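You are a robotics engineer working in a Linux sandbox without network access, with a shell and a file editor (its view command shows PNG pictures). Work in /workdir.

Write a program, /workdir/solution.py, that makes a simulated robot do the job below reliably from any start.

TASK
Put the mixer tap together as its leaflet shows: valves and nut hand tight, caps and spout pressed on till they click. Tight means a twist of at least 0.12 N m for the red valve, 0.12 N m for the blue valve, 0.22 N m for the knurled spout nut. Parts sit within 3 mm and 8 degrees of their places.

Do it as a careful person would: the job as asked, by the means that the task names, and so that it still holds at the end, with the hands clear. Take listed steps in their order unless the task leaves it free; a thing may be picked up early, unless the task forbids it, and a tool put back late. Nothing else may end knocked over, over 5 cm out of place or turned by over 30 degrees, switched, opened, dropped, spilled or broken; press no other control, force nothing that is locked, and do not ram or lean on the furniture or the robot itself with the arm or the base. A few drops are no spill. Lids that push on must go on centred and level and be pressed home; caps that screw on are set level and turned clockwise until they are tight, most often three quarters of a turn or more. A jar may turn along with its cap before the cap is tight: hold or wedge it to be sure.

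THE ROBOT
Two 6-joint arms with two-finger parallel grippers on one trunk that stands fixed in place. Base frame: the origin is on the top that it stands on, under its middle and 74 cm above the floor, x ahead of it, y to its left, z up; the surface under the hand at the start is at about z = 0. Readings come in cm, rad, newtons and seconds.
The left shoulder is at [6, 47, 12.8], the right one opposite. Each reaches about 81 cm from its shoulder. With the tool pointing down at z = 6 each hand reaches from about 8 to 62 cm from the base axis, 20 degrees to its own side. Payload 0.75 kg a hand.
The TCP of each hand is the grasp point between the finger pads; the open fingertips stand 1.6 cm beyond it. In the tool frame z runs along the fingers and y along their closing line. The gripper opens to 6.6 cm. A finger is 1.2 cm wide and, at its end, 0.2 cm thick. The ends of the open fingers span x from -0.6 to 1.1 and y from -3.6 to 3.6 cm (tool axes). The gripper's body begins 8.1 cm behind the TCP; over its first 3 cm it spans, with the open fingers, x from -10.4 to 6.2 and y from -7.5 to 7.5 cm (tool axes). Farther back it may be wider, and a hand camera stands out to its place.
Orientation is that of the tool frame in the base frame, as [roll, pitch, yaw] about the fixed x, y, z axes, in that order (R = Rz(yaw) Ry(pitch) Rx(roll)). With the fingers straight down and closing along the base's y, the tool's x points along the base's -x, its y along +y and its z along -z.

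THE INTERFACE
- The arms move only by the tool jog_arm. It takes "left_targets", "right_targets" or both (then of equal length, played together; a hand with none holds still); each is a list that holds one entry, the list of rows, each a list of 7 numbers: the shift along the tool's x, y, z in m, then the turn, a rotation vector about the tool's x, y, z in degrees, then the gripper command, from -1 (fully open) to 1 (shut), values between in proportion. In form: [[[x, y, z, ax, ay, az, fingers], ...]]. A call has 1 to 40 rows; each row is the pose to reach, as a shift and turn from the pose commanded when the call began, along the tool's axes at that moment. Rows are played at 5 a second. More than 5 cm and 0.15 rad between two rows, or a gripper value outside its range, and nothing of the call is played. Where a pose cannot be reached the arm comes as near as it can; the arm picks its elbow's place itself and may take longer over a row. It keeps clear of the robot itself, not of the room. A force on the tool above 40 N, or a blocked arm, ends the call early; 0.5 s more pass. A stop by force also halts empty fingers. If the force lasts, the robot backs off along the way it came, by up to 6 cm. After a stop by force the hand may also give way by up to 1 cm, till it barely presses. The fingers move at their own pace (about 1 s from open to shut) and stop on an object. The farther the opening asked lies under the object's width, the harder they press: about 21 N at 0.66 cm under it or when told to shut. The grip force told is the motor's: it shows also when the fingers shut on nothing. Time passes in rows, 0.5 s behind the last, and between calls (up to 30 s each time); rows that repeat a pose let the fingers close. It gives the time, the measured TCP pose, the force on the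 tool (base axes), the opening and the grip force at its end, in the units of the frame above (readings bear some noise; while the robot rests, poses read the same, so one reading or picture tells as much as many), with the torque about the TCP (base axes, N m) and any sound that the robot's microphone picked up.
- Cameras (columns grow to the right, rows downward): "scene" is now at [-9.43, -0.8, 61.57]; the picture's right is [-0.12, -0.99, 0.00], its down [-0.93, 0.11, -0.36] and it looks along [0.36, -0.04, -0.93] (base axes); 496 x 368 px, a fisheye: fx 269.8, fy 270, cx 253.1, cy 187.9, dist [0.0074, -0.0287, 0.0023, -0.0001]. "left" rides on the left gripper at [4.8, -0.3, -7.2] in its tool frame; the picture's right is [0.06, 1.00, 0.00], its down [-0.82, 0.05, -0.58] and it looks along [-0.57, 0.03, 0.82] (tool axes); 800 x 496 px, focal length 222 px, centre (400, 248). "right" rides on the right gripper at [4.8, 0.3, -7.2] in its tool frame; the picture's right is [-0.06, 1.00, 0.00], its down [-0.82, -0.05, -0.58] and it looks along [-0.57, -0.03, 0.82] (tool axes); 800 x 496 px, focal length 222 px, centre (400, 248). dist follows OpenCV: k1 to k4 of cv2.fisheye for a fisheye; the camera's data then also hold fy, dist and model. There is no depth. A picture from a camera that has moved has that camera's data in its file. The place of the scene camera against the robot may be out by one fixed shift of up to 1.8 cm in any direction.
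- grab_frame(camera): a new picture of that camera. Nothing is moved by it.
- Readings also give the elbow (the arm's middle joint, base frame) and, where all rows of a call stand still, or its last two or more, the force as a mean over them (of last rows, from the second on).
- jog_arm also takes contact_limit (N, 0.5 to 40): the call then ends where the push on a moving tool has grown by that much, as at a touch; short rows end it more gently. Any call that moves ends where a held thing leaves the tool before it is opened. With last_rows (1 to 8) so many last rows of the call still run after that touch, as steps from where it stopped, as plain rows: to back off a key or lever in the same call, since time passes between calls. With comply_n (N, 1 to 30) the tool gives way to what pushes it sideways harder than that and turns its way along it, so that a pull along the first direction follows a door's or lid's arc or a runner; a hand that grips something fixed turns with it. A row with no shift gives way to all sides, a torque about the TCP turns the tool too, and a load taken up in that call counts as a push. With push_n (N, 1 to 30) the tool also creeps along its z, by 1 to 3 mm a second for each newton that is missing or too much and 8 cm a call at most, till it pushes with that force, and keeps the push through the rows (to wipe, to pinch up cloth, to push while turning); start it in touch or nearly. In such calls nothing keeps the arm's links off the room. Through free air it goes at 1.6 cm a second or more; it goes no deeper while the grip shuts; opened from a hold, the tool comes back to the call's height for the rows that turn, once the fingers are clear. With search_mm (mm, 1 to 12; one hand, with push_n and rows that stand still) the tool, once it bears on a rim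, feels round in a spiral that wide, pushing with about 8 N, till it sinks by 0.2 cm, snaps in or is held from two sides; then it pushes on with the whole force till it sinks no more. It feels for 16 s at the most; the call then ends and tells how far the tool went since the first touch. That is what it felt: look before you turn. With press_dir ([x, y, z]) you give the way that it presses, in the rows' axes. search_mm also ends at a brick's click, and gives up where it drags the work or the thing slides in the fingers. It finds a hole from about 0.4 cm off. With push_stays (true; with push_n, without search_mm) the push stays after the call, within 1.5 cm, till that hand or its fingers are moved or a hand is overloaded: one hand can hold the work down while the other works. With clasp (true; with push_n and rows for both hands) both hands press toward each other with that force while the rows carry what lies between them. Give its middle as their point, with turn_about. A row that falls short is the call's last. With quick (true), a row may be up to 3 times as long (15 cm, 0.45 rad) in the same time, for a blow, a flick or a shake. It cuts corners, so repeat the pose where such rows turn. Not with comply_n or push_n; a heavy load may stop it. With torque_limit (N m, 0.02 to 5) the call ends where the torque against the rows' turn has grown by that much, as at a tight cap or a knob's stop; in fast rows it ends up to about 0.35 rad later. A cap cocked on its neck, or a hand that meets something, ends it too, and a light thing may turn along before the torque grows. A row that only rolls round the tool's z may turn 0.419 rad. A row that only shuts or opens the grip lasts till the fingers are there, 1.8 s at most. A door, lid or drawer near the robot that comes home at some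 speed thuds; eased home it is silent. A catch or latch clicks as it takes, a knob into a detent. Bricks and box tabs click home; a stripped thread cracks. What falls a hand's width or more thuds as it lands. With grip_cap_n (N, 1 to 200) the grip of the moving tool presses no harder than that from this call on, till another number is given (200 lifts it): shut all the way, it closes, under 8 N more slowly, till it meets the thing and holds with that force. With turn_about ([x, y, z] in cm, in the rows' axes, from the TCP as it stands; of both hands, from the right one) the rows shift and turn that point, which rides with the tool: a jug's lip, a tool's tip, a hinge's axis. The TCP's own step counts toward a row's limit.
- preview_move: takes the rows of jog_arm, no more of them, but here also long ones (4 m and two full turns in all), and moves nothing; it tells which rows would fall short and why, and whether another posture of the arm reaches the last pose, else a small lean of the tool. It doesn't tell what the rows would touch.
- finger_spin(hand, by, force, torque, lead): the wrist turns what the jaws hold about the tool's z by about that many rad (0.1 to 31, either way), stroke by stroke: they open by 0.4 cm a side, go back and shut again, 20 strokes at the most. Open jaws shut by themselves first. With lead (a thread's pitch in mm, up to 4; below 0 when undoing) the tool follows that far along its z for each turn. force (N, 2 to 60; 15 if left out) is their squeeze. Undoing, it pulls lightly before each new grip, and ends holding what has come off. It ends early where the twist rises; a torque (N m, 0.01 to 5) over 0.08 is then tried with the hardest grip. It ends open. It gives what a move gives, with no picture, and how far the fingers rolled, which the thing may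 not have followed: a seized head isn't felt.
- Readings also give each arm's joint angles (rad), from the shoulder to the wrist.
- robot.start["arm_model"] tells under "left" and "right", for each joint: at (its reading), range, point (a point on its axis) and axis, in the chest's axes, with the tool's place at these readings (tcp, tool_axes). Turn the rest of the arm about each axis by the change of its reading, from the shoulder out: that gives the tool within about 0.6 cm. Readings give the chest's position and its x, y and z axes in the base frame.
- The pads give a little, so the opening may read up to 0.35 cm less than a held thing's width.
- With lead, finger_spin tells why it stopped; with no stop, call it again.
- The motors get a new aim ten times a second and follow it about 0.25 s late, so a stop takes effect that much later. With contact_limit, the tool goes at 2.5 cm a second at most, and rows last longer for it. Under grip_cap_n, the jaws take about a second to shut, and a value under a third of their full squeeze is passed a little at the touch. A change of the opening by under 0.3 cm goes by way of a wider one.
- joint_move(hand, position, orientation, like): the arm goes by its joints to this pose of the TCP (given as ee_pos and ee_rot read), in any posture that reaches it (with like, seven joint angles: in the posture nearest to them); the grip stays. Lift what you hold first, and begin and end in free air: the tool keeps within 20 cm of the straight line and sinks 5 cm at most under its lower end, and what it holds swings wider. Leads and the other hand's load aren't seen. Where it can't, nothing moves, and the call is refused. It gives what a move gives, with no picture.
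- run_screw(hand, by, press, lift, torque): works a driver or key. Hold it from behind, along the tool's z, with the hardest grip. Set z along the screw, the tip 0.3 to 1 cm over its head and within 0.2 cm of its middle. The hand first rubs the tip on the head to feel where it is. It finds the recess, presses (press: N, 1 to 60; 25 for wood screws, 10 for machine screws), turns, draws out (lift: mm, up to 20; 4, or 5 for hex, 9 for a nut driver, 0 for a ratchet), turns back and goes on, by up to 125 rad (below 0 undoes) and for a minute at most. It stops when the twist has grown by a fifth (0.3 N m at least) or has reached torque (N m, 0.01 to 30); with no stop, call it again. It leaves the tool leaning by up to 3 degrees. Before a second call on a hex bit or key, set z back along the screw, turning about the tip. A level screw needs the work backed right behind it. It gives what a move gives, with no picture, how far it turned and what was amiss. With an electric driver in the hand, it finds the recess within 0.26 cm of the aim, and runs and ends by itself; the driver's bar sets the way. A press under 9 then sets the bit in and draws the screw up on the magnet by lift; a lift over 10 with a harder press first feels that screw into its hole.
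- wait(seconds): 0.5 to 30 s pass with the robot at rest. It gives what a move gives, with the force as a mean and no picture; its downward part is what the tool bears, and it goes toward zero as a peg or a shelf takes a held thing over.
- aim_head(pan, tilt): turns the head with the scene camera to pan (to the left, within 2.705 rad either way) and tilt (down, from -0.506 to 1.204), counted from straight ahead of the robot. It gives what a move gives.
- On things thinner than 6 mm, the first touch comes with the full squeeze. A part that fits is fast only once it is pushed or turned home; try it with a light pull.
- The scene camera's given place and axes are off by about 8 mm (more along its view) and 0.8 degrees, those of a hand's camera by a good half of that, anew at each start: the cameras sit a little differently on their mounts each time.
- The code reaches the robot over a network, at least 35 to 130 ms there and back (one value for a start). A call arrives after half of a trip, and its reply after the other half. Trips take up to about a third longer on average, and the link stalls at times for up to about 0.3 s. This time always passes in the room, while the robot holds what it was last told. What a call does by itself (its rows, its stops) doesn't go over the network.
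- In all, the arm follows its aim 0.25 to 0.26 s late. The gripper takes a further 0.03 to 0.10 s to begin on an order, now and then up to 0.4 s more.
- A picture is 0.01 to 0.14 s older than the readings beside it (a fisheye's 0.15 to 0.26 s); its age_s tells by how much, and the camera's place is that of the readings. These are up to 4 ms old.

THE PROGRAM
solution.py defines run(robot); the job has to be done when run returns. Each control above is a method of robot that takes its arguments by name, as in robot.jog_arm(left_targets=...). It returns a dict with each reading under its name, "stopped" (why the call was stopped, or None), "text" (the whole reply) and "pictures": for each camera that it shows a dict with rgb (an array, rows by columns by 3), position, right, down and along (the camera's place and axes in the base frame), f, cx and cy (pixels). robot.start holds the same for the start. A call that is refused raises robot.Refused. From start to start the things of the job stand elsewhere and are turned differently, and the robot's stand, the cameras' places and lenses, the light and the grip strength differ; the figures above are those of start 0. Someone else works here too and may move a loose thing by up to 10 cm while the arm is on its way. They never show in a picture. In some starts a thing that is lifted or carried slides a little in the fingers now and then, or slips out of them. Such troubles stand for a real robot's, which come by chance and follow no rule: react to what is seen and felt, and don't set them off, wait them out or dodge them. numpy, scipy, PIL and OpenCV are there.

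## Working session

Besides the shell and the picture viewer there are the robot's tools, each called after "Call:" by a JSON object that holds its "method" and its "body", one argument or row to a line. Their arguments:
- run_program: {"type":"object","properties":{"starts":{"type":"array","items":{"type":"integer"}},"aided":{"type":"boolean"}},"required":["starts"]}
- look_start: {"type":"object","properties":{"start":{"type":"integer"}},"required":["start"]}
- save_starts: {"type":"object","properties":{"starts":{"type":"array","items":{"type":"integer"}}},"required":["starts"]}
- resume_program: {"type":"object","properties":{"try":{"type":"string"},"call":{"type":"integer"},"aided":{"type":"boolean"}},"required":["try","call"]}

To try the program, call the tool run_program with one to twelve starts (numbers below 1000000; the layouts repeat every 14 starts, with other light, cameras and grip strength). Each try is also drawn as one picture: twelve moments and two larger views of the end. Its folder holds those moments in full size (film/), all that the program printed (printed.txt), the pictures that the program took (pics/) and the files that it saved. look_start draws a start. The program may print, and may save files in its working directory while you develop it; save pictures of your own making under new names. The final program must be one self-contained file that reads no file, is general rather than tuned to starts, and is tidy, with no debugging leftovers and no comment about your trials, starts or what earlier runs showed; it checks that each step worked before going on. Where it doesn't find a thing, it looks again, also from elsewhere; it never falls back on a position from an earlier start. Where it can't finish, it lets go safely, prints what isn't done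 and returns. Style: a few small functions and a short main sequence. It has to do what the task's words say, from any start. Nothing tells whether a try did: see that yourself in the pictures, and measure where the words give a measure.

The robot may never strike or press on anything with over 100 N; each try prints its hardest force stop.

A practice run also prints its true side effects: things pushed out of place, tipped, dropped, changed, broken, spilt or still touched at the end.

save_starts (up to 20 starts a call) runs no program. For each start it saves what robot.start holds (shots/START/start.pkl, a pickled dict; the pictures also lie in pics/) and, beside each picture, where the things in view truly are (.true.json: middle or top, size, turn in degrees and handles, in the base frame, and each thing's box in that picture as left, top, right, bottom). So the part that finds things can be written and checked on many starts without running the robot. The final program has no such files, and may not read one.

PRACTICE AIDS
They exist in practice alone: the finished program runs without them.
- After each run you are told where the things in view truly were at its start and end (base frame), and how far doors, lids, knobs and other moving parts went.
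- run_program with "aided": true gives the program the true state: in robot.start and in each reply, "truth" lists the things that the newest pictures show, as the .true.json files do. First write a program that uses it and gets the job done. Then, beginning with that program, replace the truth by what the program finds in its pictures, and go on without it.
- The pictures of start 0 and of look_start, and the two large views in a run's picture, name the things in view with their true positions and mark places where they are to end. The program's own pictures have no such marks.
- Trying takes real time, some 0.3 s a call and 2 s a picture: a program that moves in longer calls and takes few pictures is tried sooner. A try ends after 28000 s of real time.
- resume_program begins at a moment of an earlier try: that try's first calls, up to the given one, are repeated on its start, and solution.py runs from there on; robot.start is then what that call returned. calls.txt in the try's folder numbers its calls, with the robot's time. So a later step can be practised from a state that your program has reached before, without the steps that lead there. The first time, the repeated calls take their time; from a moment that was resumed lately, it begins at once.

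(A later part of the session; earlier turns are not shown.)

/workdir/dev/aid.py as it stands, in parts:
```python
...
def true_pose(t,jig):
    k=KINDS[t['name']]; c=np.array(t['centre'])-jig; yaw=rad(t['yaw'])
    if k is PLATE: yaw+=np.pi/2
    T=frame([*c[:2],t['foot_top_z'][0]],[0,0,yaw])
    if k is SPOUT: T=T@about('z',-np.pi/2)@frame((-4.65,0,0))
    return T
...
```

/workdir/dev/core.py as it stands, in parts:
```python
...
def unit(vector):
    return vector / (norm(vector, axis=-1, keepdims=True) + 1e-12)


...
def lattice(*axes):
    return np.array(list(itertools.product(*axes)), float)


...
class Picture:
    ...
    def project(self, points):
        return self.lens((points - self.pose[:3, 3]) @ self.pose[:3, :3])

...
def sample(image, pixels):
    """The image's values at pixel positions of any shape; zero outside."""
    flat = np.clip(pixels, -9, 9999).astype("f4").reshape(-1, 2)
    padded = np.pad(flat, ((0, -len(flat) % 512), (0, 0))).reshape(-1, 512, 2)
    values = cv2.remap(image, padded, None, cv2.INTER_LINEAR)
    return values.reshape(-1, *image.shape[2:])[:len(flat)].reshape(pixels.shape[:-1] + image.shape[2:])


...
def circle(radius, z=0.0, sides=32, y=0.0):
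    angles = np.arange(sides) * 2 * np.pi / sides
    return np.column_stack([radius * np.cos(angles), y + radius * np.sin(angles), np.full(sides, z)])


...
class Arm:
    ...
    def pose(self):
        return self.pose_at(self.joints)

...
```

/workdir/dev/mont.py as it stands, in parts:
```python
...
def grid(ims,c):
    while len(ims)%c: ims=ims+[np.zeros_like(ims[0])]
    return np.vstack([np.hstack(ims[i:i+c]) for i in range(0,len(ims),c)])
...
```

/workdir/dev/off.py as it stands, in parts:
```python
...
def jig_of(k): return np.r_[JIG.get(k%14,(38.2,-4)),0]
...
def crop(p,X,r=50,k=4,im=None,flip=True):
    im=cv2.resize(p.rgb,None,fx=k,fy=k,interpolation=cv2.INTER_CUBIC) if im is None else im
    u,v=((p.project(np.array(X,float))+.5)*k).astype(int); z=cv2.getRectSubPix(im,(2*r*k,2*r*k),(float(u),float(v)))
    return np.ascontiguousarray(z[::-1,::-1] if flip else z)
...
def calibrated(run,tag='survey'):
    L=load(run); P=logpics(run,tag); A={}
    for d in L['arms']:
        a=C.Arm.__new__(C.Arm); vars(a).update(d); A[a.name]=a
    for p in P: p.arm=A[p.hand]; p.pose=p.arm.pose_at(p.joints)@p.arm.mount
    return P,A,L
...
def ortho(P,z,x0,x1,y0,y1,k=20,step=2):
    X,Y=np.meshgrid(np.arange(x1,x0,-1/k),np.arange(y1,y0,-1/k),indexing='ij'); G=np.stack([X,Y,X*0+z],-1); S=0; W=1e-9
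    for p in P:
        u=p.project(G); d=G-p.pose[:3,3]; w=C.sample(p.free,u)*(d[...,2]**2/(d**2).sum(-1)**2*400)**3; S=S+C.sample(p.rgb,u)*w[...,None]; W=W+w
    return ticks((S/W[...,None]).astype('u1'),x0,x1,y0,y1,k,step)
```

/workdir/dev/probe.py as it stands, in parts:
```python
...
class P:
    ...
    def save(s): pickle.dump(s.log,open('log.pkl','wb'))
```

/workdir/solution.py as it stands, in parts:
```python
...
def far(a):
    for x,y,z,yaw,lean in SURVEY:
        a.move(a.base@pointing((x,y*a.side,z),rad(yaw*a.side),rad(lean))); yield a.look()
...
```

Call:
{"method": "run_program", "body": {
  "starts": [0,1,2,3,5,6,7,8,10,11,12,13],
  "aided": true
}}

```text
start 0: the program ran to its end; ended at 404 s after 232 calls; force stops 0; side effects: none; picture: runs/015_start0/film.png
truly, at the start (base frame, cm): cover plate middle [5.1, -15.7, 0.7], turned -164.0 degrees; valve seat middle [20.8, -32.0, 0.7], turned -116.0 degrees; seal ring middle [42.8, 27.4, 1.7], turned -94.0 degrees; valve seat middle [19.4, -5.2, 0.7], turned -65.0 degrees; seal ring middle [42.6, 22.2, 1.7], turned -95.0 degrees; flow limiter middle [23.1, 6.5, 0.7], turned 135.0 degrees; seal ring middle [42.2, 14.8, 1.7], turned -90.0 degrees; valve shroud middle [5.0, 23.1, 2.5], turned -180.0 degrees; cross handle middle [27.6, 26.6, 1.0], turned 172.0 degrees; valve shroud middle [27.3, 18.2, 2.5], turned -65.0 degrees; cross handle middle [44.6, -1.9, 1.0], turned 100.0 degrees; red valve middle [11.2, -3.1, 3.3], turned -10.0 degrees; red index cap middle [0.3, -29.4, 0.6], turned -83.0 degrees; blue valve middle [49.5, -16.4, 3.3], turned 79.0 degrees; blue index cap middle [13.0, -26.8, 0.6], turned -113.0 degrees; knurled spout nut middle [40.2, -34.2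, 1.6], turned -13.0 degrees
truly, at the end (base frame, cm): cover plate middle [5.1, -15.7, 0.7], turned -164.0 degrees; valve seat middle [20.8, -32.0, 0.7], turned -116.0 degrees; seal ring middle [40.5, 20.6, 1.9], turned -42.0 degrees; valve seat middle [19.4, -5.2, 0.7], turned -65.0 degrees; seal ring middle [42.6, 22.2, 1.7], turned -95.0 degrees; flow limiter middle [17.4, 1.3, 0.7], turned 166.0 degrees; seal ring middle [42.2, 14.8, 1.7], turned -90.0 degrees; valve shroud middle [16.6, 11.6, 2.5], turned -165.0 degrees; cross handle middle [36.9, 20.8, 1.0], turned -92.0 degrees; valve shroud middle [27.3, 18.2, 2.5], turned -65.0 degrees; cross handle middle [44.6, -1.9, 1.0], turned 100.0 degrees; red valve middle [10.5, -5.2, 1.1], turned -72.0 degrees; red index cap middle [0.3, -29.4, 0.6], turned -83.0 degrees; blue valve middle [49.5, -16.4, 3.3], turned 79.0 degrees; blue index cap middle [15.1, -24.4, 0.6], turned -106.0 degrees; knurled spout nut middle [29.4, -21.6, 2.2], turned -147.0 degrees

start 1: the program ran to its end; ended at 417 s after 248 calls; force stops 0; side effects: none; picture: runs/015_start1/film.png
truly, at the start (base frame, cm): cover plate middle [16.2, -14.2, 0.7], turned 162.0 degrees; valve seat middle [53.2, 6.8, 0.7], turned 165.0 degrees; seal ring middle [47.2, 27.2, 1.7], turned -90.0 degrees; valve seat middle [62.4, 30.4, 0.7], turned 131.0 degrees; seal ring middle [47.2, 21.0, 1.7], turned -90.0 degrees; flow limiter middle [47.3, 3.0, 0.7], turned 166.0 degrees; seal ring middle [47.2, 14.8, 1.7], turned -90.0 degrees; valve shroud middle [25.4, 21.1, 2.5], turned 59.0 degrees; cross handle middle [26.2, 9.3, 1.0], turned 77.0 degrees; valve shroud middle [38.5, 19.0, 2.5], turned -120.0 degrees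; cross handle middle [16.7, 24.6, 1.0], turned -49.0 degrees; red valve middle [11.7, -12.1, 4.6], turned -139.0 degrees; red index cap middle [29.0, -35.8, 0.6], turned -32.0 degrees; blue valve middle [49.2, -1.7, 3.3], turned -108.0 degrees; blue index cap middle [47.5, -13.4, 0.6], turned -92.0 degrees; knurled spout nut middle [40.1, -40.9, 1.6], turned -4.0 degrees
truly, at the end (base frame, cm): cover plate middle [16.2, -14.2, 0.7], turned 162.0 degrees; seal ring middle [44.3, 23.5, 0.6], turned -82.0 degrees; valve seat middle [62.4, 30.4, 0.7], turned 131.0 degrees; seal ring middle [47.2, 21.0, 1.7], turned -90.0 degrees; seal ring middle [47.2, 14.8, 1.7], turned -90.0 degrees; valve shroud middle [28.8, 33.8, 2.2], turned 3.0 degrees; cross handle middle [36.2, 21.9, 1.0], turned 82.0 degrees; valve shroud middle [39.1, 18.7, 2.5], turned -121.0 degrees; cross handle middle [16.7, 24.6, 1.0], turned -49.0 degrees; red valve middle [24.0, -9.9, 1.1], turned -74.0 degrees; red index cap middle [29.0, -35.8, 0.6], turned -32.0 degrees; blue valve middle [49.2, -1.7, 3.3], turned -108.0 degrees; blue index cap middle [50.8, -3.3, 0.6], turned -170.0 degrees; knurled spout nut middle [39.0, -21.7, 1.9], turned -104.0 degrees; swan neck spout middle [58.7, 3.3, 6.0], turned 179.0 degrees; short peg middle [25.2, 49.4, 4.4], turned -90.0 degrees

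start 2: the program ran to its end; ended at 370 s after 225 calls; force stops 0; side effects: none; picture: runs/015_start2/film.png
truly, at the start (base frame, cm): cover plate middle [7.4, -13.3, 0.7], turned 6.0 degrees; valve seat middle [44.8, -23.9, 0.7], turned 150.0 degrees; seal ring middle [42.2, 22.2, 1.7], turned -90.0 degrees; valve seat middle [42.6, -12.9, 0.7], turned 20.0 degrees; seal ring middle [42.2, 14.9, 1.7], turned -89.0 degrees; flow limiter middle [17.1, 3.4, 0.7], turned -96.0 degrees; seal ring middle [42.2, 9.8, 1.7], turned -90.0 degrees; valve shroud middle [24.3, -5.8, 2.5], turned 177.0 degrees; cross handle middle [31.6, 15.9, 1.0], turned 94.0 degrees; valve shroud middle [13.0, 12.2, 2.5], turned -175.0 degrees; cross handle middle [21.2, 15.9, 1.0], turned 39.0 degrees; red valve middle [21.4, -44.6, 3.3], turned -148.0 degrees; red index cap middle [15.4, -22.1, 0.6], turned -174.0 degrees; blue valve middle [43.6, -19.0, 3.3], turned 41.0 degrees; blue index cap middle [18.3, -46.0, 0.6], turned 57.0 degrees; knurled spout nut middle [4.0, -29.9, 1.6], turned 123.0 degrees
truly, at the end (base frame, cm): cover plate middle [7.4, -13.3, 0.7], turned 6.0 degrees; valve seat middle [44.8, -23.9, 0.7], turned 150.0 degrees; seal ring middle [38.0, 8.2, 0.2], turned -75.0 degrees; valve seat middle [42.6, -12.9, 0.7], turned 20.0 degrees; seal ring middle [42.2, 14.9, 1.7], turned -89.0 degrees; flow limiter middle [19.6, 1.7, 0.7], turned -73.0 degrees; seal ring middle [42.2, 9.8, 1.7], turned -90.0 degrees; valve shroud middle [15.3, -7.6, 2.5], turned -10.0 degrees; cross handle middle [23.6, 16.0, 1.3], turned 23.0 degrees; valve shroud middle [13.0, 12.2, 2.5], turned -175.0 degrees; cross handle middle [20.4, 16.3,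 1.0], turned 44.0 degrees; red valve middle [26.3, -29.9, 6.1], turned -105.0 degrees; red index cap middle [15.4, -22.1, 0.6], turned -174.0 degrees; blue valve middle [43.6, -19.0, 3.3], turned 41.0 degrees; blue index cap middle [18.3, -46.0, 0.6], turned 57.0 degrees; knurled spout nut middle [7.1, -27.9, 1.6], turned 124.0 degrees

start 3: the program ran to its end; ended at 380 s after 227 calls; force stops 0; side effects: none; picture: runs/015_start3/film.png
truly, at the start (base frame, cm): cover plate middle [20.0, -12.6, 0.7], turned 65.0 degrees; valve seat middle [51.3, -0.5, 0.7], turned 178.0 degrees; seal ring middle [46.9, 27.7, 1.7], turned -92.0 degrees; valve seat middle [53.4, 15.3, 0.7], turned 105.0 degrees; seal ring middle [47.4, 16.8, 1.7], turned -98.0 degrees; valve shroud middle [28.5, 12.5, 2.5], turned 105.0 degrees; cross handle middle [18.6, 28.1, 1.0], turned 147.0 degrees; valve shroud middle [21.5, 5.0, 2.5], turned -146.0 degrees; cross handle middle [30.1, 23.7, 1.0], turned -76.0 degrees; red valve middle [23.6, -20.9, 3.3], turned -36.0 degrees; red index cap middle [28.7, -44.7, 0.6], turned -164.0 degrees; blue valve middle [17.5, -28.9, 3.3], turned -111.0 degrees; blue index cap middle [49.4, -11.5, 0.6], turned 159.0 degrees; knurled spout nut middle [36.9, -35.6, 1.6], turned 137.0 degrees; swan neck spout middle [47.9, -26.5, 9.1], turned 90.0 degrees; mixer tap leaflet middle [67.1, -3.9, 13.3], turned -92.0 degrees
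truly, at the end (base frame, cm): cover plate middle [20.0, -12.6, 0.7], turned 65.0 degrees; seal ring middle [44.3, 19.5, 0.6], turned -56.0 degrees; valve seat middle [53.4, 15.3, 0.7], turned 105.0 degrees; seal ring middle [47.0, 22.4, 1.7], turned -90.0 degrees; flow limiter middle [12.9, 8.8, 0.7], turned 61.0 degrees; seal ring middle [47.4, 16.8, 1.7], turned -98.0 degrees; valve shroud middle [27.8, 6.0, 2.2], turned 98.0 degrees; cross handle middle [8.7, 11.6, 1.0], turned -175.0 degrees; valve shroud middle [21.4, 5.0, 2.5], turned -146.0 degrees; cross handle middle [30.1, 23.7, 1.0], turned -76.0 degrees; red valve middle [30.9, -12.6, 3.3], turned -30.0 degrees; red index cap middle [28.7, -44.7, 0.6], turned -164.0 degrees; blue valve middle [17.5, -28.9, 3.3], turned -111.0 degrees; blue index cap middle [45.7, -6.1, 0.6], turned 105.0 degrees; knurled spout nut middle [34.1, -39.2, 1.6], turned -176.0 degrees; swan neck spout middle [47.9, -26.5, 9.1], turned 90.0 degrees

start 5: the program ran to its end; ended at 398 s after 244 calls; force stops 0; side effects: none; picture: runs/015_start5/film.png
truly, at the start (base frame, cm): cover plate middle [19.2, 0.8, 0.7], turned -50.0 degrees; valve seat middle [52.7, 16.5, 0.7], turned -39.0 degrees; seal ring middle [47.2, 27.2, 1.7], turned -90.0 degrees; valve seat middle [49.1, 2.8, 0.7], turned -46.0 degrees; seal ring middle [47.2, 20.3, 1.7], turned -91.0 degrees; flow limiter middle [61.2, 26.3, 0.7], turned -139.0 degrees; seal ring middle [47.1, 15.3, 1.7], turned -87.0 degrees; valve shroud middle [27.4, 20.9, 2.5], turned -84.0 degrees; cross handle middle [36.1, 27.6, 1.0], turned 148.0 degrees; valve shroud middle [35.2, 15.5, 2.5], turned 37.0 degrees; cross handle middle [17.1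, 17.9, 1.0], turned 135.0 degrees; red valve middle [19.8, -5.8, 3.3], turned 170.0 degrees; red index cap middle [26.4, -42.8, 0.6], turned -32.0 degrees; blue valve middle [45.7, 0.3, 3.3], turned 140.0 degrees; blue index cap middle [22.7, -17.0, 0.6], turned 72.0 degrees; knurled spout nut middle [33.9, -35.7, 1.6], turned -71.0 degrees
truly, at the end (base frame, cm): cover plate middle [19.2, 0.8, 0.7], turned -50.0 degrees; seal ring middle [44.7, 17.3, 1.1], turned -44.0 degrees; seal ring middle [47.2, 20.3, 1.7], turned -91.0 degrees; flow limiter middle [61.2, 26.3, 0.7], turned -139.0 degrees; seal ring middle [47.1, 15.3, 1.7], turned -86.0 degrees; valve shroud middle [30.7, 19.7, 2.5], turned -76.0 degrees; cross handle middle [42.0, 20.6, 1.0], turned -128.0 degrees; valve shroud middle [35.1, 15.4, 2.5], turned 37.0 degrees; cross handle middle [17.1, 17.9, 1.0], turned 135.0 degrees; red valve middle [21.9, -5.7, 4.6], turned 150.0 degrees; red index cap middle [26.4, -42.8, 0.6], turned -32.0 degrees; blue valve middle [45.7, 0.3, 3.3], turned 140.0 degrees; blue index cap middle [31.0, -11.8, 0.6], turned 58.0 degrees; knurled spout nut middle [35.0, -27.3, 4.4], turned -59.0 degrees; swan neck spout middle [50.9, -15.0, 1.2], turned 53.0 degrees; short peg middle [25.2, 49.4, 4.4], turned -90.0 degrees

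start 6: the program ran to its end; ended at 384 s after 229 calls; force stops 0; side effects: none; picture: runs/015_start6/film.png
truly, at the start (base frame, cm): cover plate middle [9.9, -3.9, 0.7], turned -88.0 degrees; valve seat middle [46.6, -19.9, 0.7], turned 13.0 degrees; seal ring middle [42.2, 27.2, 1.7], turned -90.0 degrees; valve seat middle [49.6, 1.5, 0.7], turned 168.0 degrees; seal ring middle [42.1, 21.4, 1.7], turned -99.0 degrees; flow limiter middle [42.9, 2.8, 0.7], turned -105.0 degrees; seal ring middle [42.2, 14.8, 1.7], turned -90.0 degrees; valve shroud middle [24.5, 23.4, 2.5], turned 26.0 degrees; cross handle middle [13.3, 22.4, 1.0], turned -39.0 degrees; valve shroud middle [18.3, -5.7, 2.5], turned -90.0 degrees; cross handle middle [19.9, 7.4, 1.0], turned 103.0 degrees; red valve middle [22.5, -36.4, 3.3], turned -174.0 degrees; red index cap middle [13.0, -32.5, 0.6], turned 179.0 degrees; blue valve middle [41.7, -4.6, 3.3], turned 100.0 degrees; blue index cap middle [30.8, -33.0, 0.6], turned 29.0 degrees; knurled spout nut middle [42.9, -13.3, 1.6], turned 71.0 degrees
truly, at the end (base frame, cm): cover plate middle [9.9, -3.9, 0.7], turned -88.0 degrees; seal ring middle [36.6, 21.8, 0.2], turned -127.0 degrees; seal ring middle [38.4, 21.3, 0.6], turned -74.0 degrees; seal ring middle [42.2, 14.8, 1.7], turned -90.0 degrees; valve shroud middle [29.1, 18.0, 2.2], turned 4.0 degrees; cross handle middle [9.6, 31.6, 1.0], turned -41.0 degrees; valve shroud middle [18.3, -5.7, 2.5], turned -90.0 degrees; cross handle middle [19.9, 7.4, 1.0], turned 103.0 degrees; red valve middle [25.2, -27.9, 6.1], turned -165.0 degrees; red index cap middle [13.0, -32.5, 0.6], turned 179.0 degrees; blue valve middle [41.7, -4.6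, 3.3], turned 100.0 degrees; blue index cap middle [37.8, -30.2, 0.6], turned -176.0 degrees; knurled spout nut middle [51.0, -10.2, 1.6], turned 105.0 degrees; swan neck spout middle [42.9, -26.5, 9.1], turned 90.0 degrees; short peg middle [25.2, 49.4, 4.4], turned -90.0 degrees; long peg middle [35.2, 49.4, 6.7], turned -90.0 degrees

start 7: the program ran to its end; ended at 384 s after 230 calls; force stops 1, the hardest at 43 N; side effects: none; picture: runs/015_start7/film.png
truly, at the start (base frame, cm): cover plate middle [14.9, -14.1, 0.7], turned 120.0 degrees; valve seat middle [42.5, -24.4, 0.7], turned -47.0 degrees; valve seat middle [42.9, -6.7, 0.7], turned -170.0 degrees; seal ring middle [42.2, 16.0, 1.7], turned -90.0 degrees; flow limiter middle [49.1, -4.9, 0.7], turned 25.0 degrees; seal ring middle [41.8, 10.0, 1.7], turned -86.0 degrees; valve shroud middle [9.0, 6.2, 2.5], turned 121.0 degrees; cross handle middle [19.5, 3.1, 1.0], turned -4.0 degrees; valve shroud middle [33.7, 22.9, 2.5], turned -138.0 degrees; cross handle middle [50.1, 28.3, 1.0], turned 118.0 degrees; red valve middle [12.5, -31.3, 3.3], turned 108.0 degrees; red index cap middle [30.0, -37.9, 0.6], turned -18.0 degrees; blue valve middle [18.5, -27.3, 3.3], turned 10.0 degrees; blue index cap middle [7.4, -31.8, 0.6], turned -160.0 degrees; knurled spout nut middle [48.5, -41.8, 1.6], turned 8.0 degrees; swan neck spout middle [42.9, -31.5, 9.1], turned 90.0 degrees
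truly, at the end (base frame, cm): cover plate middle [14.9, -14.1, 0.7], turned 120.0 degrees; valve seat middle [49.7, -23.8, 0.7], turned -47.0 degrees; seal ring middle [42.2, 22.2, 1.7], turned -90.0 degrees; seal ring middle [42.4, 16.2, 1.7], turned -85.0 degrees; flow limiter middle [49.1, -4.9, 0.7], turned 25.0 degrees; valve shroud middle [37.6, 15.4, 2.2], turned -30.0 degrees; cross handle middle [17.5, -7.4, 1.0], turned -11.0 degrees; valve shroud middle [33.7, 23.1, 2.5], turned -138.0 degrees; cross handle middle [50.1, 28.3, 1.0], turned 118.0 degrees; red valve middle [8.2, -28.2, 1.1], turned -180.0 degrees; red index cap middle [30.0, -37.9, 0.6], turned -18.0 degrees; blue valve middle [19.0, -27.5, 3.3], turned -2.0 degrees; blue index cap middle [7.4, -31.8, 0.6], turned -160.0 degrees; knurled spout nut middle [40.1, -48.0, 1.6], turned -24.0 degrees; swan neck spout middle [42.9, -31.5, 9.1], turned 90.0 degrees; long peg middle [35.2, 44.4, 6.7], turned -90.0 degrees

start 8: the program ran to its end; ended at 354 s after 212 calls; force stops 0; side effects: none; picture: runs/015_start8/film.png
truly, at the start (base frame, cm): cover plate middle [14.6, -5.4, 0.7], turned 104.0 degrees; valve seat middle [52.8, 13.2, 0.7], turned 173.0 degrees; seal ring middle [47.3, 27.6, 1.7], turned -96.0 degrees; valve seat middle [25.3, 4.6, 0.7], turned -17.0 degrees; seal ring middle [47.2, 21.0, 1.7], turned -90.0 degrees; flow limiter middle [45.3, -20.9, 0.7], turned -1.0 degrees; seal ring middle [47.3, 14.3, 1.7], turned -81.0 degrees; valve shroud middle [50.2, 4.4, 2.5], turned -2.0 degrees; cross handle middle [22.4, 13.4, 1.0], turned -68.0 degrees; valve shroud middle [62.4, 23.1, 2.5], turned 179.0 degrees; cross handle middle [55.1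, 22.4, 1.0], turned 76.0 degrees; red valve middle [15.7, -29.7, 3.3], turned -54.0 degrees; red index cap middle [40.7, -36.6, 0.6], turned -113.0 degrees; blue valve middle [28.3, -31.1, 3.3], turned 76.0 degrees; blue index cap middle [47.6, -15.0, 0.6], turned 135.0 degrees; knurled spout nut middle [33.3, -47.4, 1.6], turned 52.0 degrees
truly, at the end (base frame, cm): cover plate middle [14.6, -5.4, 0.7], turned 104.0 degrees; seal ring middle [40.1, 17.7, 0.2], turned -74.0 degrees; valve seat middle [25.3, 4.6, 0.7], turned -17.0 degrees; seal ring middle [47.2, 21.0, 1.7], turned -90.0 degrees; seal ring middle [47.3, 14.3, 1.7], turned -81.0 degrees; valve shroud middle [50.2, 4.4, 2.5], turned -2.0 degrees; cross handle middle [30.4, 26.9, 1.0], turned -74.0 degrees; valve shroud middle [62.4, 23.1, 2.5], turned 179.0 degrees; cross handle middle [55.1, 22.4, 1.0], turned 76.0 degrees; red valve middle [28.9, -22.5, 1.1], turned -119.0 degrees; red index cap middle [40.7, -36.6, 0.6], turned -113.0 degrees; blue valve middle [28.3, -31.1, 3.3], turned 76.0 degrees; blue index cap middle [46.8, -14.2, 0.6], turned 105.0 degrees; knurled spout nut middle [35.2, -32.6, 1.6], turned 106.0 degrees; swan neck spout middle [47.9, -26.5, 9.1], turned 90.0 degrees; short peg middle [25.2, 49.4, 4.4], turned -90.0 degrees

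start 10: the program ran to its end; ended at 47 s after 26 calls; force stops 0; side effects: none; picture: runs/015_start10/film.png
truly, at the start (base frame, cm): cover plate middle [27.4, -19.2, 0.7], turned -91.0 degrees; seal ring middle [46.8, 16.2, 1.7], turned -94.0 degrees; valve seat middle [54.2, 9.1, 0.7], turned -20.0 degrees; seal ring middle [46.9, 10.9, 1.7], turned -91.0 degrees; seal ring middle [46.6, 4.2, 1.7], turned -93.0 degrees; valve shroud middle [34.8, 2.9, 2.5], turned 35.0 degrees; cross handle middle [17.1, -13.7, 1.0], turned 171.0 degrees; valve shroud middle [24.8, 1.2, 2.5], turned -75.0 degrees; cross handle middle [27.6, 17.9, 1.0], turned 6.0 degrees; red valve middle [24.9, -47.5, 3.3], turned 45.0 degrees; red index cap middle [18.9, -29.7, 0.6], turned 80.0 degrees; blue valve middle [26.7, -7.6, 4.6], turned -17.0 degrees; blue index cap middle [52.2, -22.3, 0.6], turned 174.0 degrees; knurled spout nut middle [42.6, -51.7, 1.6], turned -177.0 degrees; swan neck spout middle [47.9, -36.5, 9.1], turned 90.0 degrees; peg tip middle [25.2, 26.5, 1.0], turned -90.0 degrees
truly, at the end (base frame, cm): cover plate middle [27.4, -19.2, 0.7], turned -91.0 degrees; valve seat middle [52.6, -14.3, 0.7], turned -13.0 degrees; seal ring middle [46.8, 16.2, 1.7], turned -94.0 degrees; flow limiter middle [47.1, -16.3, 0.7], turned 18.0 degrees; valve shroud middle [34.8, 2.9, 2.5], turned 35.0 degrees; cross handle middle [17.1, -13.7, 1.0], turned 171.0 degrees; valve shroud middle [24.8, 1.2, 2.5], turned -75.0 degrees; cross handle middle [27.6, 17.9, 1.0], turned 6.0 degrees; red valve middle [24.9, -47.5, 3.3], turned 45.0 degrees; red index cap middle [18.9, -29.7, 0.6], turned 80.0 degrees; blue valve middle [26.7, -7.6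, 4.6], turned -17.0 degrees; blue index cap middle [52.2, -22.3, 0.6], turned 174.0 degrees; knurled spout nut middle [42.6, -51.7, 1.6], turned -177.0 degrees; swan neck spout middle [47.9, -36.5, 9.1], turned 90.0 degrees; short peg middle [25.2, 39.4, 4.4], turned -90.0 degrees; short peg middle [30.2, 39.4, 4.4], turned -90.0 degrees
Traceback (most recent call last):
  File "solution.py", line 18, in run
    a.move(pointing((-10,10*a.side,24),-a.side*.8))
    ~~~~~~^^^^^^^^^^^^^^^^^^^^^^^^^^^^^^^^^^^^^^^^^
  File "/workdir/dev/core.py", line 550, in move
    raise Trouble(f"a place is out of the {self.name} arm's reach")
core.Trouble: a place is out of the left arm's reach

start 11: the program ran to its end; ended at 404 s after 231 calls; force stops 2, the hardest at 46 N; side effects: none; picture: runs/015_start11/film.png
truly, at the start (base frame, cm): cover plate middle [25.4, -4.9, 0.7], turned -91.0 degrees; valve seat middle [31.8, 2.9, 0.7], turned -78.0 degrees; seal ring middle [47.2, 27.2, 1.7], turned -90.0 degrees; seal ring middle [47.0, 21.5, 1.7], turned -94.0 degrees; flow limiter middle [57.2, 19.5, 0.7], turned 88.0 degrees; seal ring middle [47.1, 14.6, 1.7], turned -105.0 degrees; valve shroud middle [32.5, 20.9, 2.5], turned 88.0 degrees; cross handle middle [11.4, 6.6, 1.0], turned 69.0 degrees; valve shroud middle [23.1, 25.1, 2.5], turned 106.0 degrees; cross handle middle [52.7, 2.8, 1.0], turned -114.0 degrees; red valve middle [37.6, -41.2, 3.3], turned 168.0 degrees; red index cap middle [32.0, -42.7, 0.6], turned 109.0 degrees; blue valve middle [44.8, -11.0, 3.3], turned 161.0 degrees; blue index cap middle [11.2, -5.7, 0.6], turned -5.0 degrees; knurled spout nut middle [22.9, -32.7, 1.6], turned 178.0 degrees; swan neck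 spout middle [47.9, -26.5, 9.1], turned 90.0 degrees
truly, at the end (base frame, cm): cover plate middle [25.4, -4.9, 0.7], turned -91.0 degrees; valve seat middle [31.4, 0.8, 0.7], turned -68.0 degrees; seal ring middle [42.0, 14.4, 0.2], turned 34.0 degrees; valve seat middle [52.7, -13.9, 0.7], turned 89.0 degrees; seal ring middle [47.0, 21.5, 1.7], turned -94.0 degrees; flow limiter middle [57.2, 19.5, 0.7], turned 88.0 degrees; valve shroud middle [13.7, 25.2, 2.2], turned 61.0 degrees; cross handle middle [20.8, 2.2, 1.3], turned 81.0 degrees; valve shroud middle [23.1, 25.1, 2.5], turned 106.0 degrees; cross handle middle [52.7, 2.8, 1.0], turned -114.0 degrees; red valve middle [42.7, -21.5, 1.1], turned 73.0 degrees; red index cap middle [32.0, -42.7, 0.6], turned 109.0 degrees; blue valve middle [44.8, -11.0, 3.3], turned 161.0 degrees; blue index cap middle [25.1, -4.2, 0.6], turned 123.0 degrees; knurled spout nut middle [18.4, -29.0, 1.6], turned 178.0 degrees; swan neck spout middle [47.9, -26.5, 9.1], turned 90.0 degrees

start 12: the program ran to its end; ended at 376 s after 229 calls; force stops 0; side effects: none; picture: runs/015_start12/film.png
truly, at the start (base frame, cm): cover plate middle [25.6, -5.2, 0.7], turned -93.0 degrees; valve seat middle [50.3, -6.1, 0.7], turned 87.0 degrees; seal ring middle [46.8, 27.8, 1.7], turned -79.0 degrees; valve seat middle [46.3, 1.6, 0.7], turned 98.0 degrees; seal ring middle [47.1, 20.3, 1.7], turned -95.0 degrees; flow limiter middle [49.2, -18.9, 0.7], turned -173.0 degrees; seal ring middle [46.8, 14.5, 1.7], turned -94.0 degrees; valve shroud middle [26.3, 16.5, 2.5], turned -163.0 degrees; cross handle middle [20.7, 25.3, 1.0], turned 98.0 degrees; valve shroud middle [13.2, 8.3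, 2.5], turned 11.0 degrees; cross handle middle [36.0, 22.2, 1.0], turned -25.0 degrees; red valve middle [18.2, 1.8, 3.3], turned 73.0 degrees; red index cap middle [33.2, -39.1, 0.6], turned 117.0 degrees; blue valve middle [41.2, -36.4, 3.3], turned -131.0 degrees; blue index cap middle [25.2, -45.3, 0.6], turned -46.0 degrees; knurled spout nut middle [11.9, -12.1, 1.6], turned -85.0 degrees
truly, at the end (base frame, cm): cover plate middle [25.6, -5.2, 0.7], turned -94.0 degrees; valve seat middle [50.3, -6.1, 0.7], turned 87.0 degrees; seal ring middle [42.2, 21.1, 0.2], turned -21.0 degrees; seal ring middle [47.1, 20.3, 1.7], turned -95.0 degrees; flow limiter middle [48.8, -16.6, 0.7], turned -100.0 degrees; seal ring middle [46.8, 14.5, 1.7], turned -94.0 degrees; valve shroud middle [28.3, 20.8, 2.2], turned 46.0 degrees; cross handle middle [21.4, 3.0, 1.3], turned 8.0 degrees; valve shroud middle [13.2, 8.3, 2.5], turned 11.0 degrees; cross handle middle [36.1, 22.4, 1.0], turned -14.0 degrees; red valve middle [20.0, -4.8, 1.1], turned 132.0 degrees; red index cap middle [33.2, -39.1, 0.6], turned 117.0 degrees; blue valve middle [41.2, -36.4, 3.3], turned -131.0 degrees; blue index cap middle [30.8, -47.2, 0.6], turned -36.0 degrees; knurled spout nut middle [23.6, -8.3, 2.9], turned -106.0 degrees; swan neck spout middle [47.9, -26.5, 9.1], turned 90.0 degrees

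start 13: the program ran to its end; ended at 417 s after 244 calls; force stops 0; side effects: none; picture: runs/015_start13/film.png
truly, at the start (base frame, cm): cover plate middle [14.5, -6.0, 0.7], turned 66.0 degrees; valve seat middle [50.5, 6.3, 0.7], turned -34.0 degrees; seal ring middle [46.9, 26.6, 1.7], turned -89.0 degrees; valve seat middle [30.4, -14.5, 0.7], turned 68.0 degrees; seal ring middle [47.2, 19.7, 1.7], turned -92.0 degrees; flow limiter middle [39.8, 17.2, 0.7], turned 89.0 degrees; seal ring middle [47.3, 14.2, 1.7], turned -93.0 degrees; valve shroud middle [31.6, 21.2, 2.5], turned 13.0 degrees; cross handle middle [20.7, 22.9, 1.0], turned -144.0 degrees; valve shroud middle [27.9, 2.1, 2.5], turned 23.0 degrees; cross handle middle [16.9, 12.3, 1.0], turned 106.0 degrees; red valve middle [21.3, -29.2, 3.3], turned 166.0 degrees; red index cap middle [18.5, -20.9, 0.6], turned -98.0 degrees; blue valve middle [36.1, -36.6, 3.3], turned 28.0 degrees; blue index cap middle [16.3, -36.1, 0.6], turned 172.0 degrees; knurled spout nut middle [9.1, -30.8, 1.6], turned 64.0 degrees
truly, at the end (base frame, cm): cover plate middle [14.5, -6.0, 0.7], turned 66.0 degrees; seal ring middle [45.6, 20.5, 1.6], turned -65.0 degrees; seal ring middle [47.2, 19.7, 1.7], turned -91.0 degrees; flow limiter middle [39.8, 17.2, 0.7], turned 89.0 degrees; seal ring middle [47.3, 14.2, 1.7], turned -93.0 degrees; valve shroud middle [33.6, 19.4, 2.5], turned 15.0 degrees; cross handle middle [22.1, 8.6, 1.0], turned 9.0 degrees; valve shroud middle [27.9, 2.1, 2.5], turned 23.0 degrees; cross handle middle [16.9, 12.3, 1.0], turned 106.0 degrees; red valve middle [13.9, -26.8, 1.1], turned -25.0 degrees; red index cap middle [18.5, -20.9, 0.6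], turned -98.0 degrees; blue valve middle [36.1, -36.6, 3.3], turned 28.0 degrees; blue index cap middle [30.4, -21.5, 0.6], turned 122.0 degrees; knurled spout nut middle [-0.1, -28.3, 2.2], turned -73.0 degrees; swan neck spout middle [51.8, -10.6, 1.2], turned 78.0 degrees; short peg middle [25.2, 49.4, 4.4], turned -90.0 degrees
```

```bash
cd /workdir; mkdir -p data; cp -r runs/015_start* data/; du -sh data; for k in 7 11; do cut -c1-120 runs/015_start$k/notes.txt | grep -v held; done; cat runs/015_start*/notes.txt | grep ' from ' | sed 's/.*drop //' | sort | awk '{print}' | sed 's/from \[[^]]*\] to//' | awk -F: '{a[$1]=a[$1] $2} END{for(k in a) print k ":" a[k]}' | sed 's/\[[-0-9. ]*\] \([0-9.]*\) \[\([-0-9.]*\), [-0-9.]*\]/\1@\2/g'
```

```text
487M	data
78 137s drop red valve: located 0.56 [0.05 0.07 -0.08]
80 139s drop red valve: located 0.54 [-0.00 0.01 -0.11]
84 144s drop red valve: down False [-0.14 0.16 0.08]
90 154s drop red valve: from [-16.43 -17.70 8.00] to [-25.00 -19.20 1.10] 104 [-1.2, 3.5]
94 164s drop valve shroud: located 0.50 [-0.03 -0.05 0.15]
96 166s drop valve shroud: located 0.37 [-0.02 0.00 -0.03]
100 170s drop valve shroud: down False [0.07 0.05 0.06]
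107 184s drop valve shroud: from [-22.83 14.34 13.20] to [4.40 24.40 2.20] 90 [-0.9, 5.3]
111 195s drop spout nut: located 0.58 [0.04 0.07 -0.22]
113 197s drop spout nut: located 0.54 [0.00 0.01 -0.04]
117 202s drop spout nut: down False [0.07 -0.25 0.12]
123 213s drop spout nut: from [13.41 -28.75 8.00] to [6.90 -39.00 1.60] 180 [0.0, 3.2]
126 221s drop cross handle: located 0.36 [-0.01 0.12 0.01]
128 223s drop cross handle: located 0.35 [0.11 -0.06 -0.02]
132 228s drop cross handle: down False [-0.06 -0.05 -0.07]
138 238s drop cross handle: from [-7.86 6.94 13.20] to [-15.70 1.60 1.00] 0 [0.0, 2.0]
141 247s drop blue index cap: located 0.62 [0.06 0.01 -0.03]
143 248s drop blue index cap: located 0.63 [-0.01 0.00 -0.05]
147 252s drop blue index cap: down False [-0.54 -0.94 3.85]
154 267s drop blue index cap: from [-15.87 -14.02 13.20] to [-25.80 -22.80 0.60] 0 [0.0, 1.3]
156 272s drop valve seat: located 0.00 [-0.38 0.50 0.00]
158 273s drop valve seat: located 0.00 [-0.00 0.00 0.00]
162 278s drop valve seat: down False [0.17 0.12 0.10]
168 287s drop valve seat: from [8.65 -14.33 8.00] to [16.50 -14.80 0.70] 0 [0.0, 1.4]
172 297s drop seal ring: located 0.39 [0.19 0.02 -0.04]
174 299s drop seal ring: located 0.41 [-0.00 0.01 0.01]
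178 303s drop seal ring: down False [0.01 0.18 -0.09]
180 310s drop seal ring: the left arm was stopped on its way: stopped in row 3 (left hand): the force on the tool passed
182 311s drop seal ring: from [4.08 11.32 8.00] to [8.60 19.00 1.70] 0 [1.5, 1.9]
78 146s drop red valve: located 0.55 [0.11 0.02 -0.05]
80 148s drop red valve: located 0.59 [0.02 -0.00 -0.11]
84 153s drop red valve: down False [0.07 0.00 -0.04]
90 165s drop red valve: from [-0.31 -19.37 8.00] to [4.50 -17.50 1.10] 104 [-1.7, 4.0]
93 174s drop valve shroud: located 0.45 [-0.02 -0.08 0.20]
95 176s drop valve shroud: located 0.42 [-0.03 0.02 0.02]
99 181s drop valve shroud: down False [-0.02 -0.16 0.06]
105 191s drop valve shroud: from [-4.13 18.04 13.20] to [-15.10 29.10 2.50] 0 [0.0, 5.0]
108 200s drop spout nut: located 0.09 [-0.71 1.00 -0.00]
110 202s drop spout nut: located 0.07 [-0.46 0.15 0.02]
114 207s drop spout nut: down True [0.45 0.22 2.22]
120 216s drop spout nut: from [-11.95 -22.41 8.00] to [-19.80 -25.00 1.60] 0 [0.0, 3.2]
124 227s drop cross handle: located 0.40 [-0.07 -0.12 -0.01]
126 229s drop cross handle: located 0.37 [0.01 0.00 0.04]
130 234s drop cross handle: down False [-0.08 -0.02 0.04]
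136 244s drop cross handle: from [-12.48 4.94 13.20] to [-17.40 6.20 1.30] 16 [-0.7, 3.2]
141 258s drop blue index cap: located 0.73 [0.03 -0.05 -0.12]
143 259s drop blue index cap: located 0.69 [0.01 0.01 -0.01]
147 264s drop blue index cap: down False [0.06 0.03 0.12]
153 274s drop blue index cap: from [-14.35 -0.90 13.20] to [-13.10 -0.20 0.60] 180 [0.0, 1.3]
157 289s drop valve seat: located 0.65 [-0.08 -0.12 0.05]
159 291s drop valve seat: located 0.63 [0.02 0.01 0.07]
163 296s drop valve seat: down False [0.02 0.04 -0.06]
170 309s drop valve seat: from [-6.15 6.63 8.00] to [-6.80 4.80 0.70] 0 [0.0, 1.4]
172 313s drop seal ring: located 0.56 [0.05 -0.04 -0.04]
174 315s drop seal ring: located 0.56 [0.00 0.00 0.01]
178 319s drop seal ring: down False [-0.01 -0.04 0.00]
184 329s drop seal ring: from [4.40 15.25 8.00] to [3.80 18.40 0.20] 180 [0.0, 0.4]
valve seat:  0@0.0  0@0.0  90@-0.2  0@0.0  180@0.0  0@0.0
seal ring:  0@1.5  180@0.0  0@1.5  15@0.4  0@1.5  0@1.5  41@0.0  0@1.5  178@0.4  17@1.1  0@1.5 the left arm was stopped on its way
valve shroud:  90@-0.3  0@0.0  0@0.0  90@-0.9  0@0.0  180@0.0  90@-0.6  90@-0.5  0@0.0  0@0.0
blue index cap:  180@0.0  0@0.0  180@0.0  0@0.0  0@0.0  180@0.0  180@0.0  0@0.0  0@0.0  180@0.0  0@0.0
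spout:  123@-2.7
red valve:  104@-1.7  104@-1.7  104@-1.7  104@-1.2  0@1.3  104@-1.2  104@-1.7  104@-1.7  0@2.8  0@0.0  0@2.8
cross handle:  159@-1.0  0@0.0  180@0.0  0@0.0  16@-0.7  0@0.0  0@0.0  0@0.0  0@0.0  0@0.0  164@-0.6
spout nut:  180@0.0  0@0.0  0@1.3  90@-0.1  0@0.0  0@0.0  0@2.8  171@-0.2  180@0.0  90@-0.6  180@0.0
flow limiter:  0@0.0  0@0.0  90@0.0  180@0.0  0@0.0
```

```bash
cd /workdir
cat > dev/t.py <<'E'
from off import *
P,A,L=calibrated('015_start3')
print(len(P),[ (p.hand[0],p.n) for p in P][:4])
ims=[cv2.resize(p.rgb[::-1,::-1],None,fx=.5,fy=.5,interpolation=cv2.INTER_AREA) for p in P[:16]]
save('a',grid(ims,4))
E
python dev/t.py
```

```text
32 [('l', 7), ('l', 9), ('l', 11), ('l', 13)]
```

View /workdir/tmp/a.png

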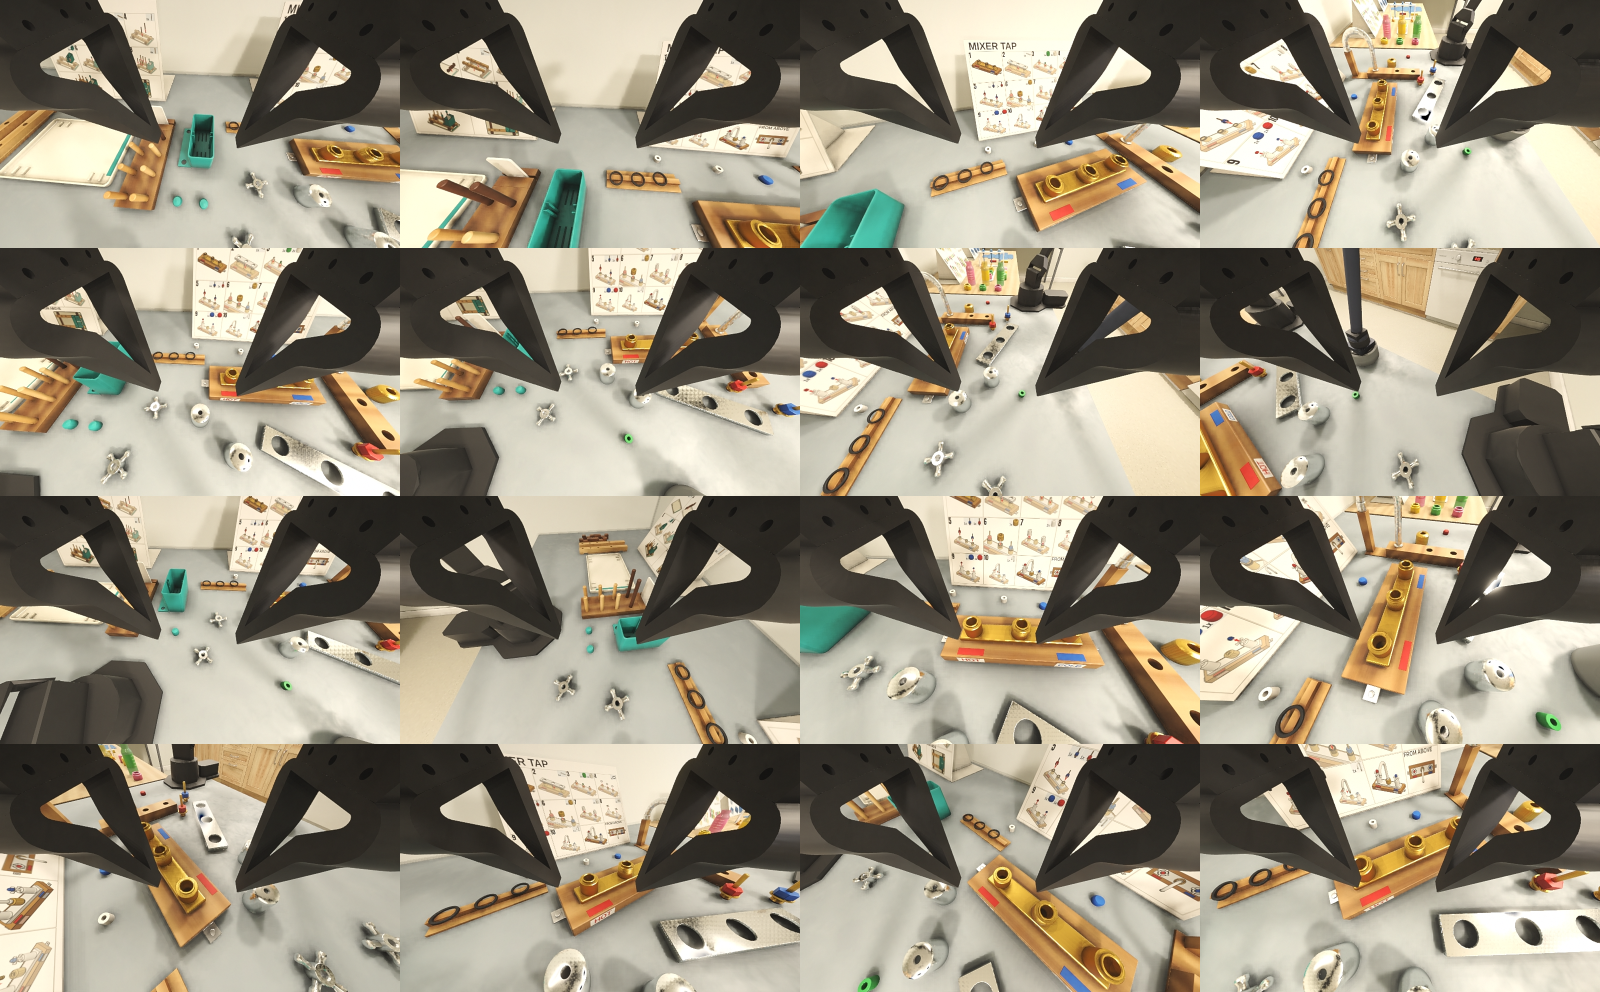

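```bash
cd /workdir; cat > dev/t2.py <<'E'
from off import *
from core import *
def bare_table(picture):
    logs = np.log(cv2.GaussianBlur(picture.image.astype("f4"), (0, 0), 1.0) + 12)
    slope = np.hypot(*(cv2.Sobel(logs, -1, *order, scale=1 / 8) for order in ((1, 0), (0, 1)))).max(2)
    smooth = (cv2.dilate(slope, np.ones((3, 3))) < 0.02) & (picture.free > 0)
    tones = logs @ np.array([(1 / 3, 1, 0), (1 / 3, -1, 1), (1 / 3, 0, -1)], "f4")
    pixels = picture.project(lattice(np.arange(-30, 10), np.arange(-35, 36), [0]))
    usual = np.median(sample(tones, pixels)[sample(smooth.astype("u1"), pixels) > 0], axis=0)
    return smooth & (abs(tones - usual - (-0.15, 0, 0)) < (0.42, 0.05, 0.06)).all(2)
if __name__=='__main__':
  ims=[]
  for k in (3,6):
    P,A,L=calibrated(f'015_start{k}')
    G=lattice(np.arange(36,-44,-.25),np.arange(55,-55,-.25),[0.2]); n=0; f=0; t=time.time()
    for p in P:
        p.bare=bare_table(p).astype('u1'); u=p.project(G); d=G-p.pose[:3,3]; w=sample(p.free,u)*np.clip(-unit(d)[:,2]*2.5-.8,0,1)
        n=n+w; f=f+w*sample(p.bare,u)
    print(time.time()-t)
    a=(f/(n+1e-3)).reshape(320,440); b=np.minimum(f/3,1).reshape(320,440)
    ims+=[np.dstack([a*255]*3).astype('u1'),np.dstack([b*255,b*255,np.where(n<1,255,b.ravel()*255).reshape(320,440)]).astype('u1'),ortho(P,0,-44,36,-55,55,4,10)]
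    if k==3: V=[cv2.resize(np.where(p.bare[...,None],p.rgb*(.6,1,.6),p.rgb).astype('u1')[::-1,::-1],(440,272),interpolation=cv2.INTER_AREA) for p in P[3:6]]
  save('a',np.vstack([grid(ims,3),np.hstack(V)]))
E
python dev/t2.py
```

```text
2.5979654788970947
3.024677038192749
```

View /workdir/tmp/a.png

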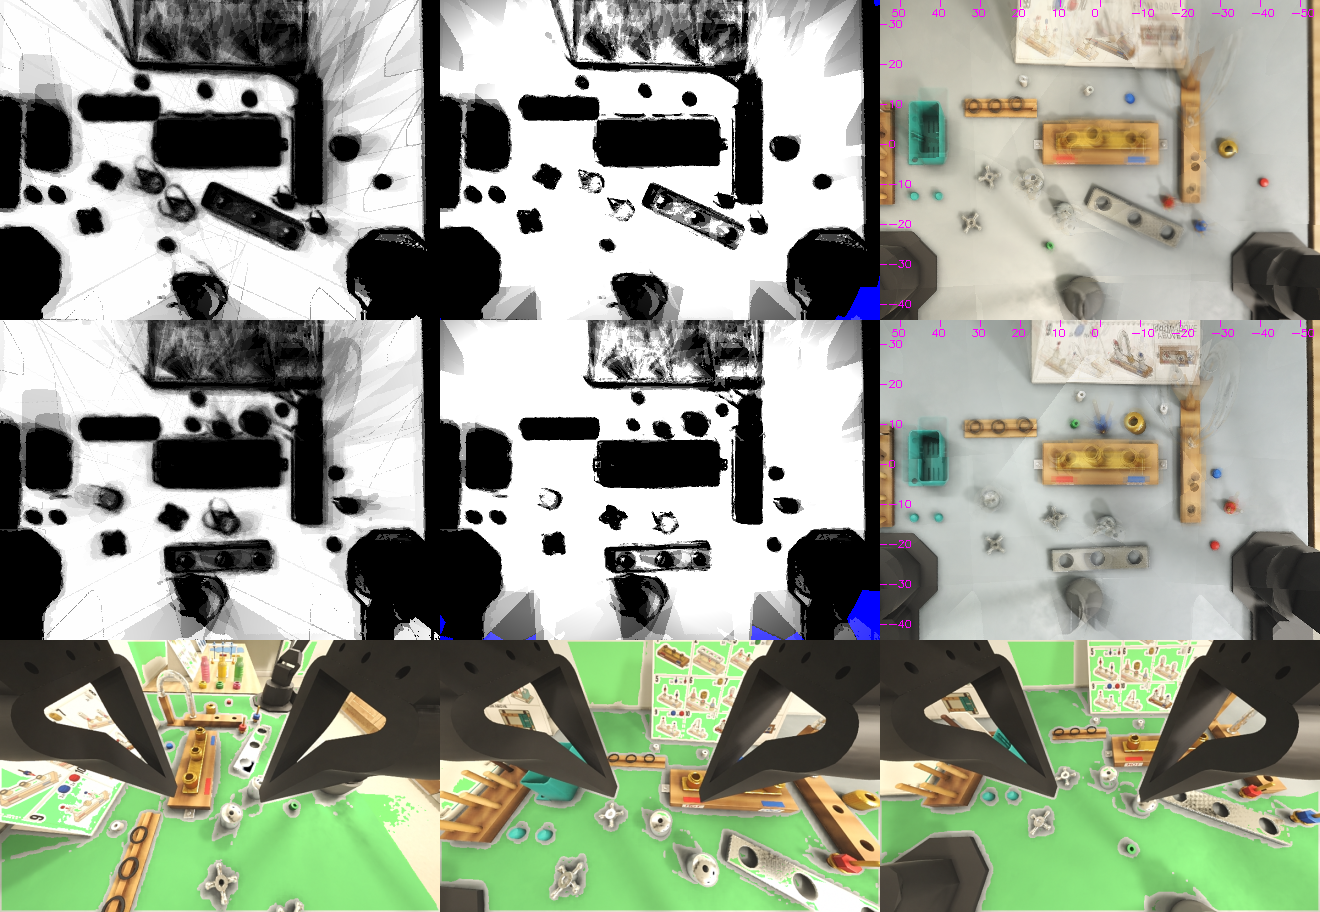

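```bash
cd /workdir; cat > dev/t.py <<'E'
from off import *
from core import *
ims=[]; seen=set()
for k in (0,1,2,3,5,6,7,8,11,12,13):
    P,A,L=calibrated(f'015_start{k}','again'); J=jig_of(k)
    T={(t['name'],tuple(t['centre'])):t for p in P for t in p.truth}
    for (n,c),t in L['truth'].items():
        if 'leaflet' in n and 'mixer' in n: print(k,np.array(c)-J,t['size'],t['yaw'],t['tilt'],t['foot_top_z'])
    for (n,c),t in T.items():
        key=(n.split()[-1],round(t['tilt']/12))
        if (t['tilt']>8 or n in('cross handle','valve seat','spout')) and key not in seen and n.split()[-1] in 'valve shroud nut handle cap seat limiter ring spout':
            seen.add(key); X=np.array(c)-J
            m=lambda p:sample(p.free,p.project(X+circle(2.5,sides=8))).mean()**3*(p.pose[2,3]-X[2])/norm(p.pose[:3,3]-X)**2
            p=max(P,key=m); z=crop(p,X,32,3); cv2.putText(z,f"{k} {key[0]} {t['tilt']}",(2,12),0,.45,(255,0,255)); ims.append(z)
save('a',grid(ims,7))
E
python dev/t.py
```

```text
1 [28.6  0.7 13.3] [42.0, 19.3, 26.5] -91.0 0 [0.0, 26.5]
2 [26.   6.7 13.3] [42.0, 19.3, 26.5] -85.0 0 [0.0, 26.5]
3 [28.9  0.1 13.3] [42.0, 19.3, 26.5] -92.0 0 [0.0, 26.5]
5 [28.6  3.6 13.3] [42.0, 19.3, 26.5] -87.0 0 [0.0, 26.5]
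8 [29.4  0.  13.3] [42.0, 19.3, 26.5] -90.0 0 [0.0, 26.5]
```

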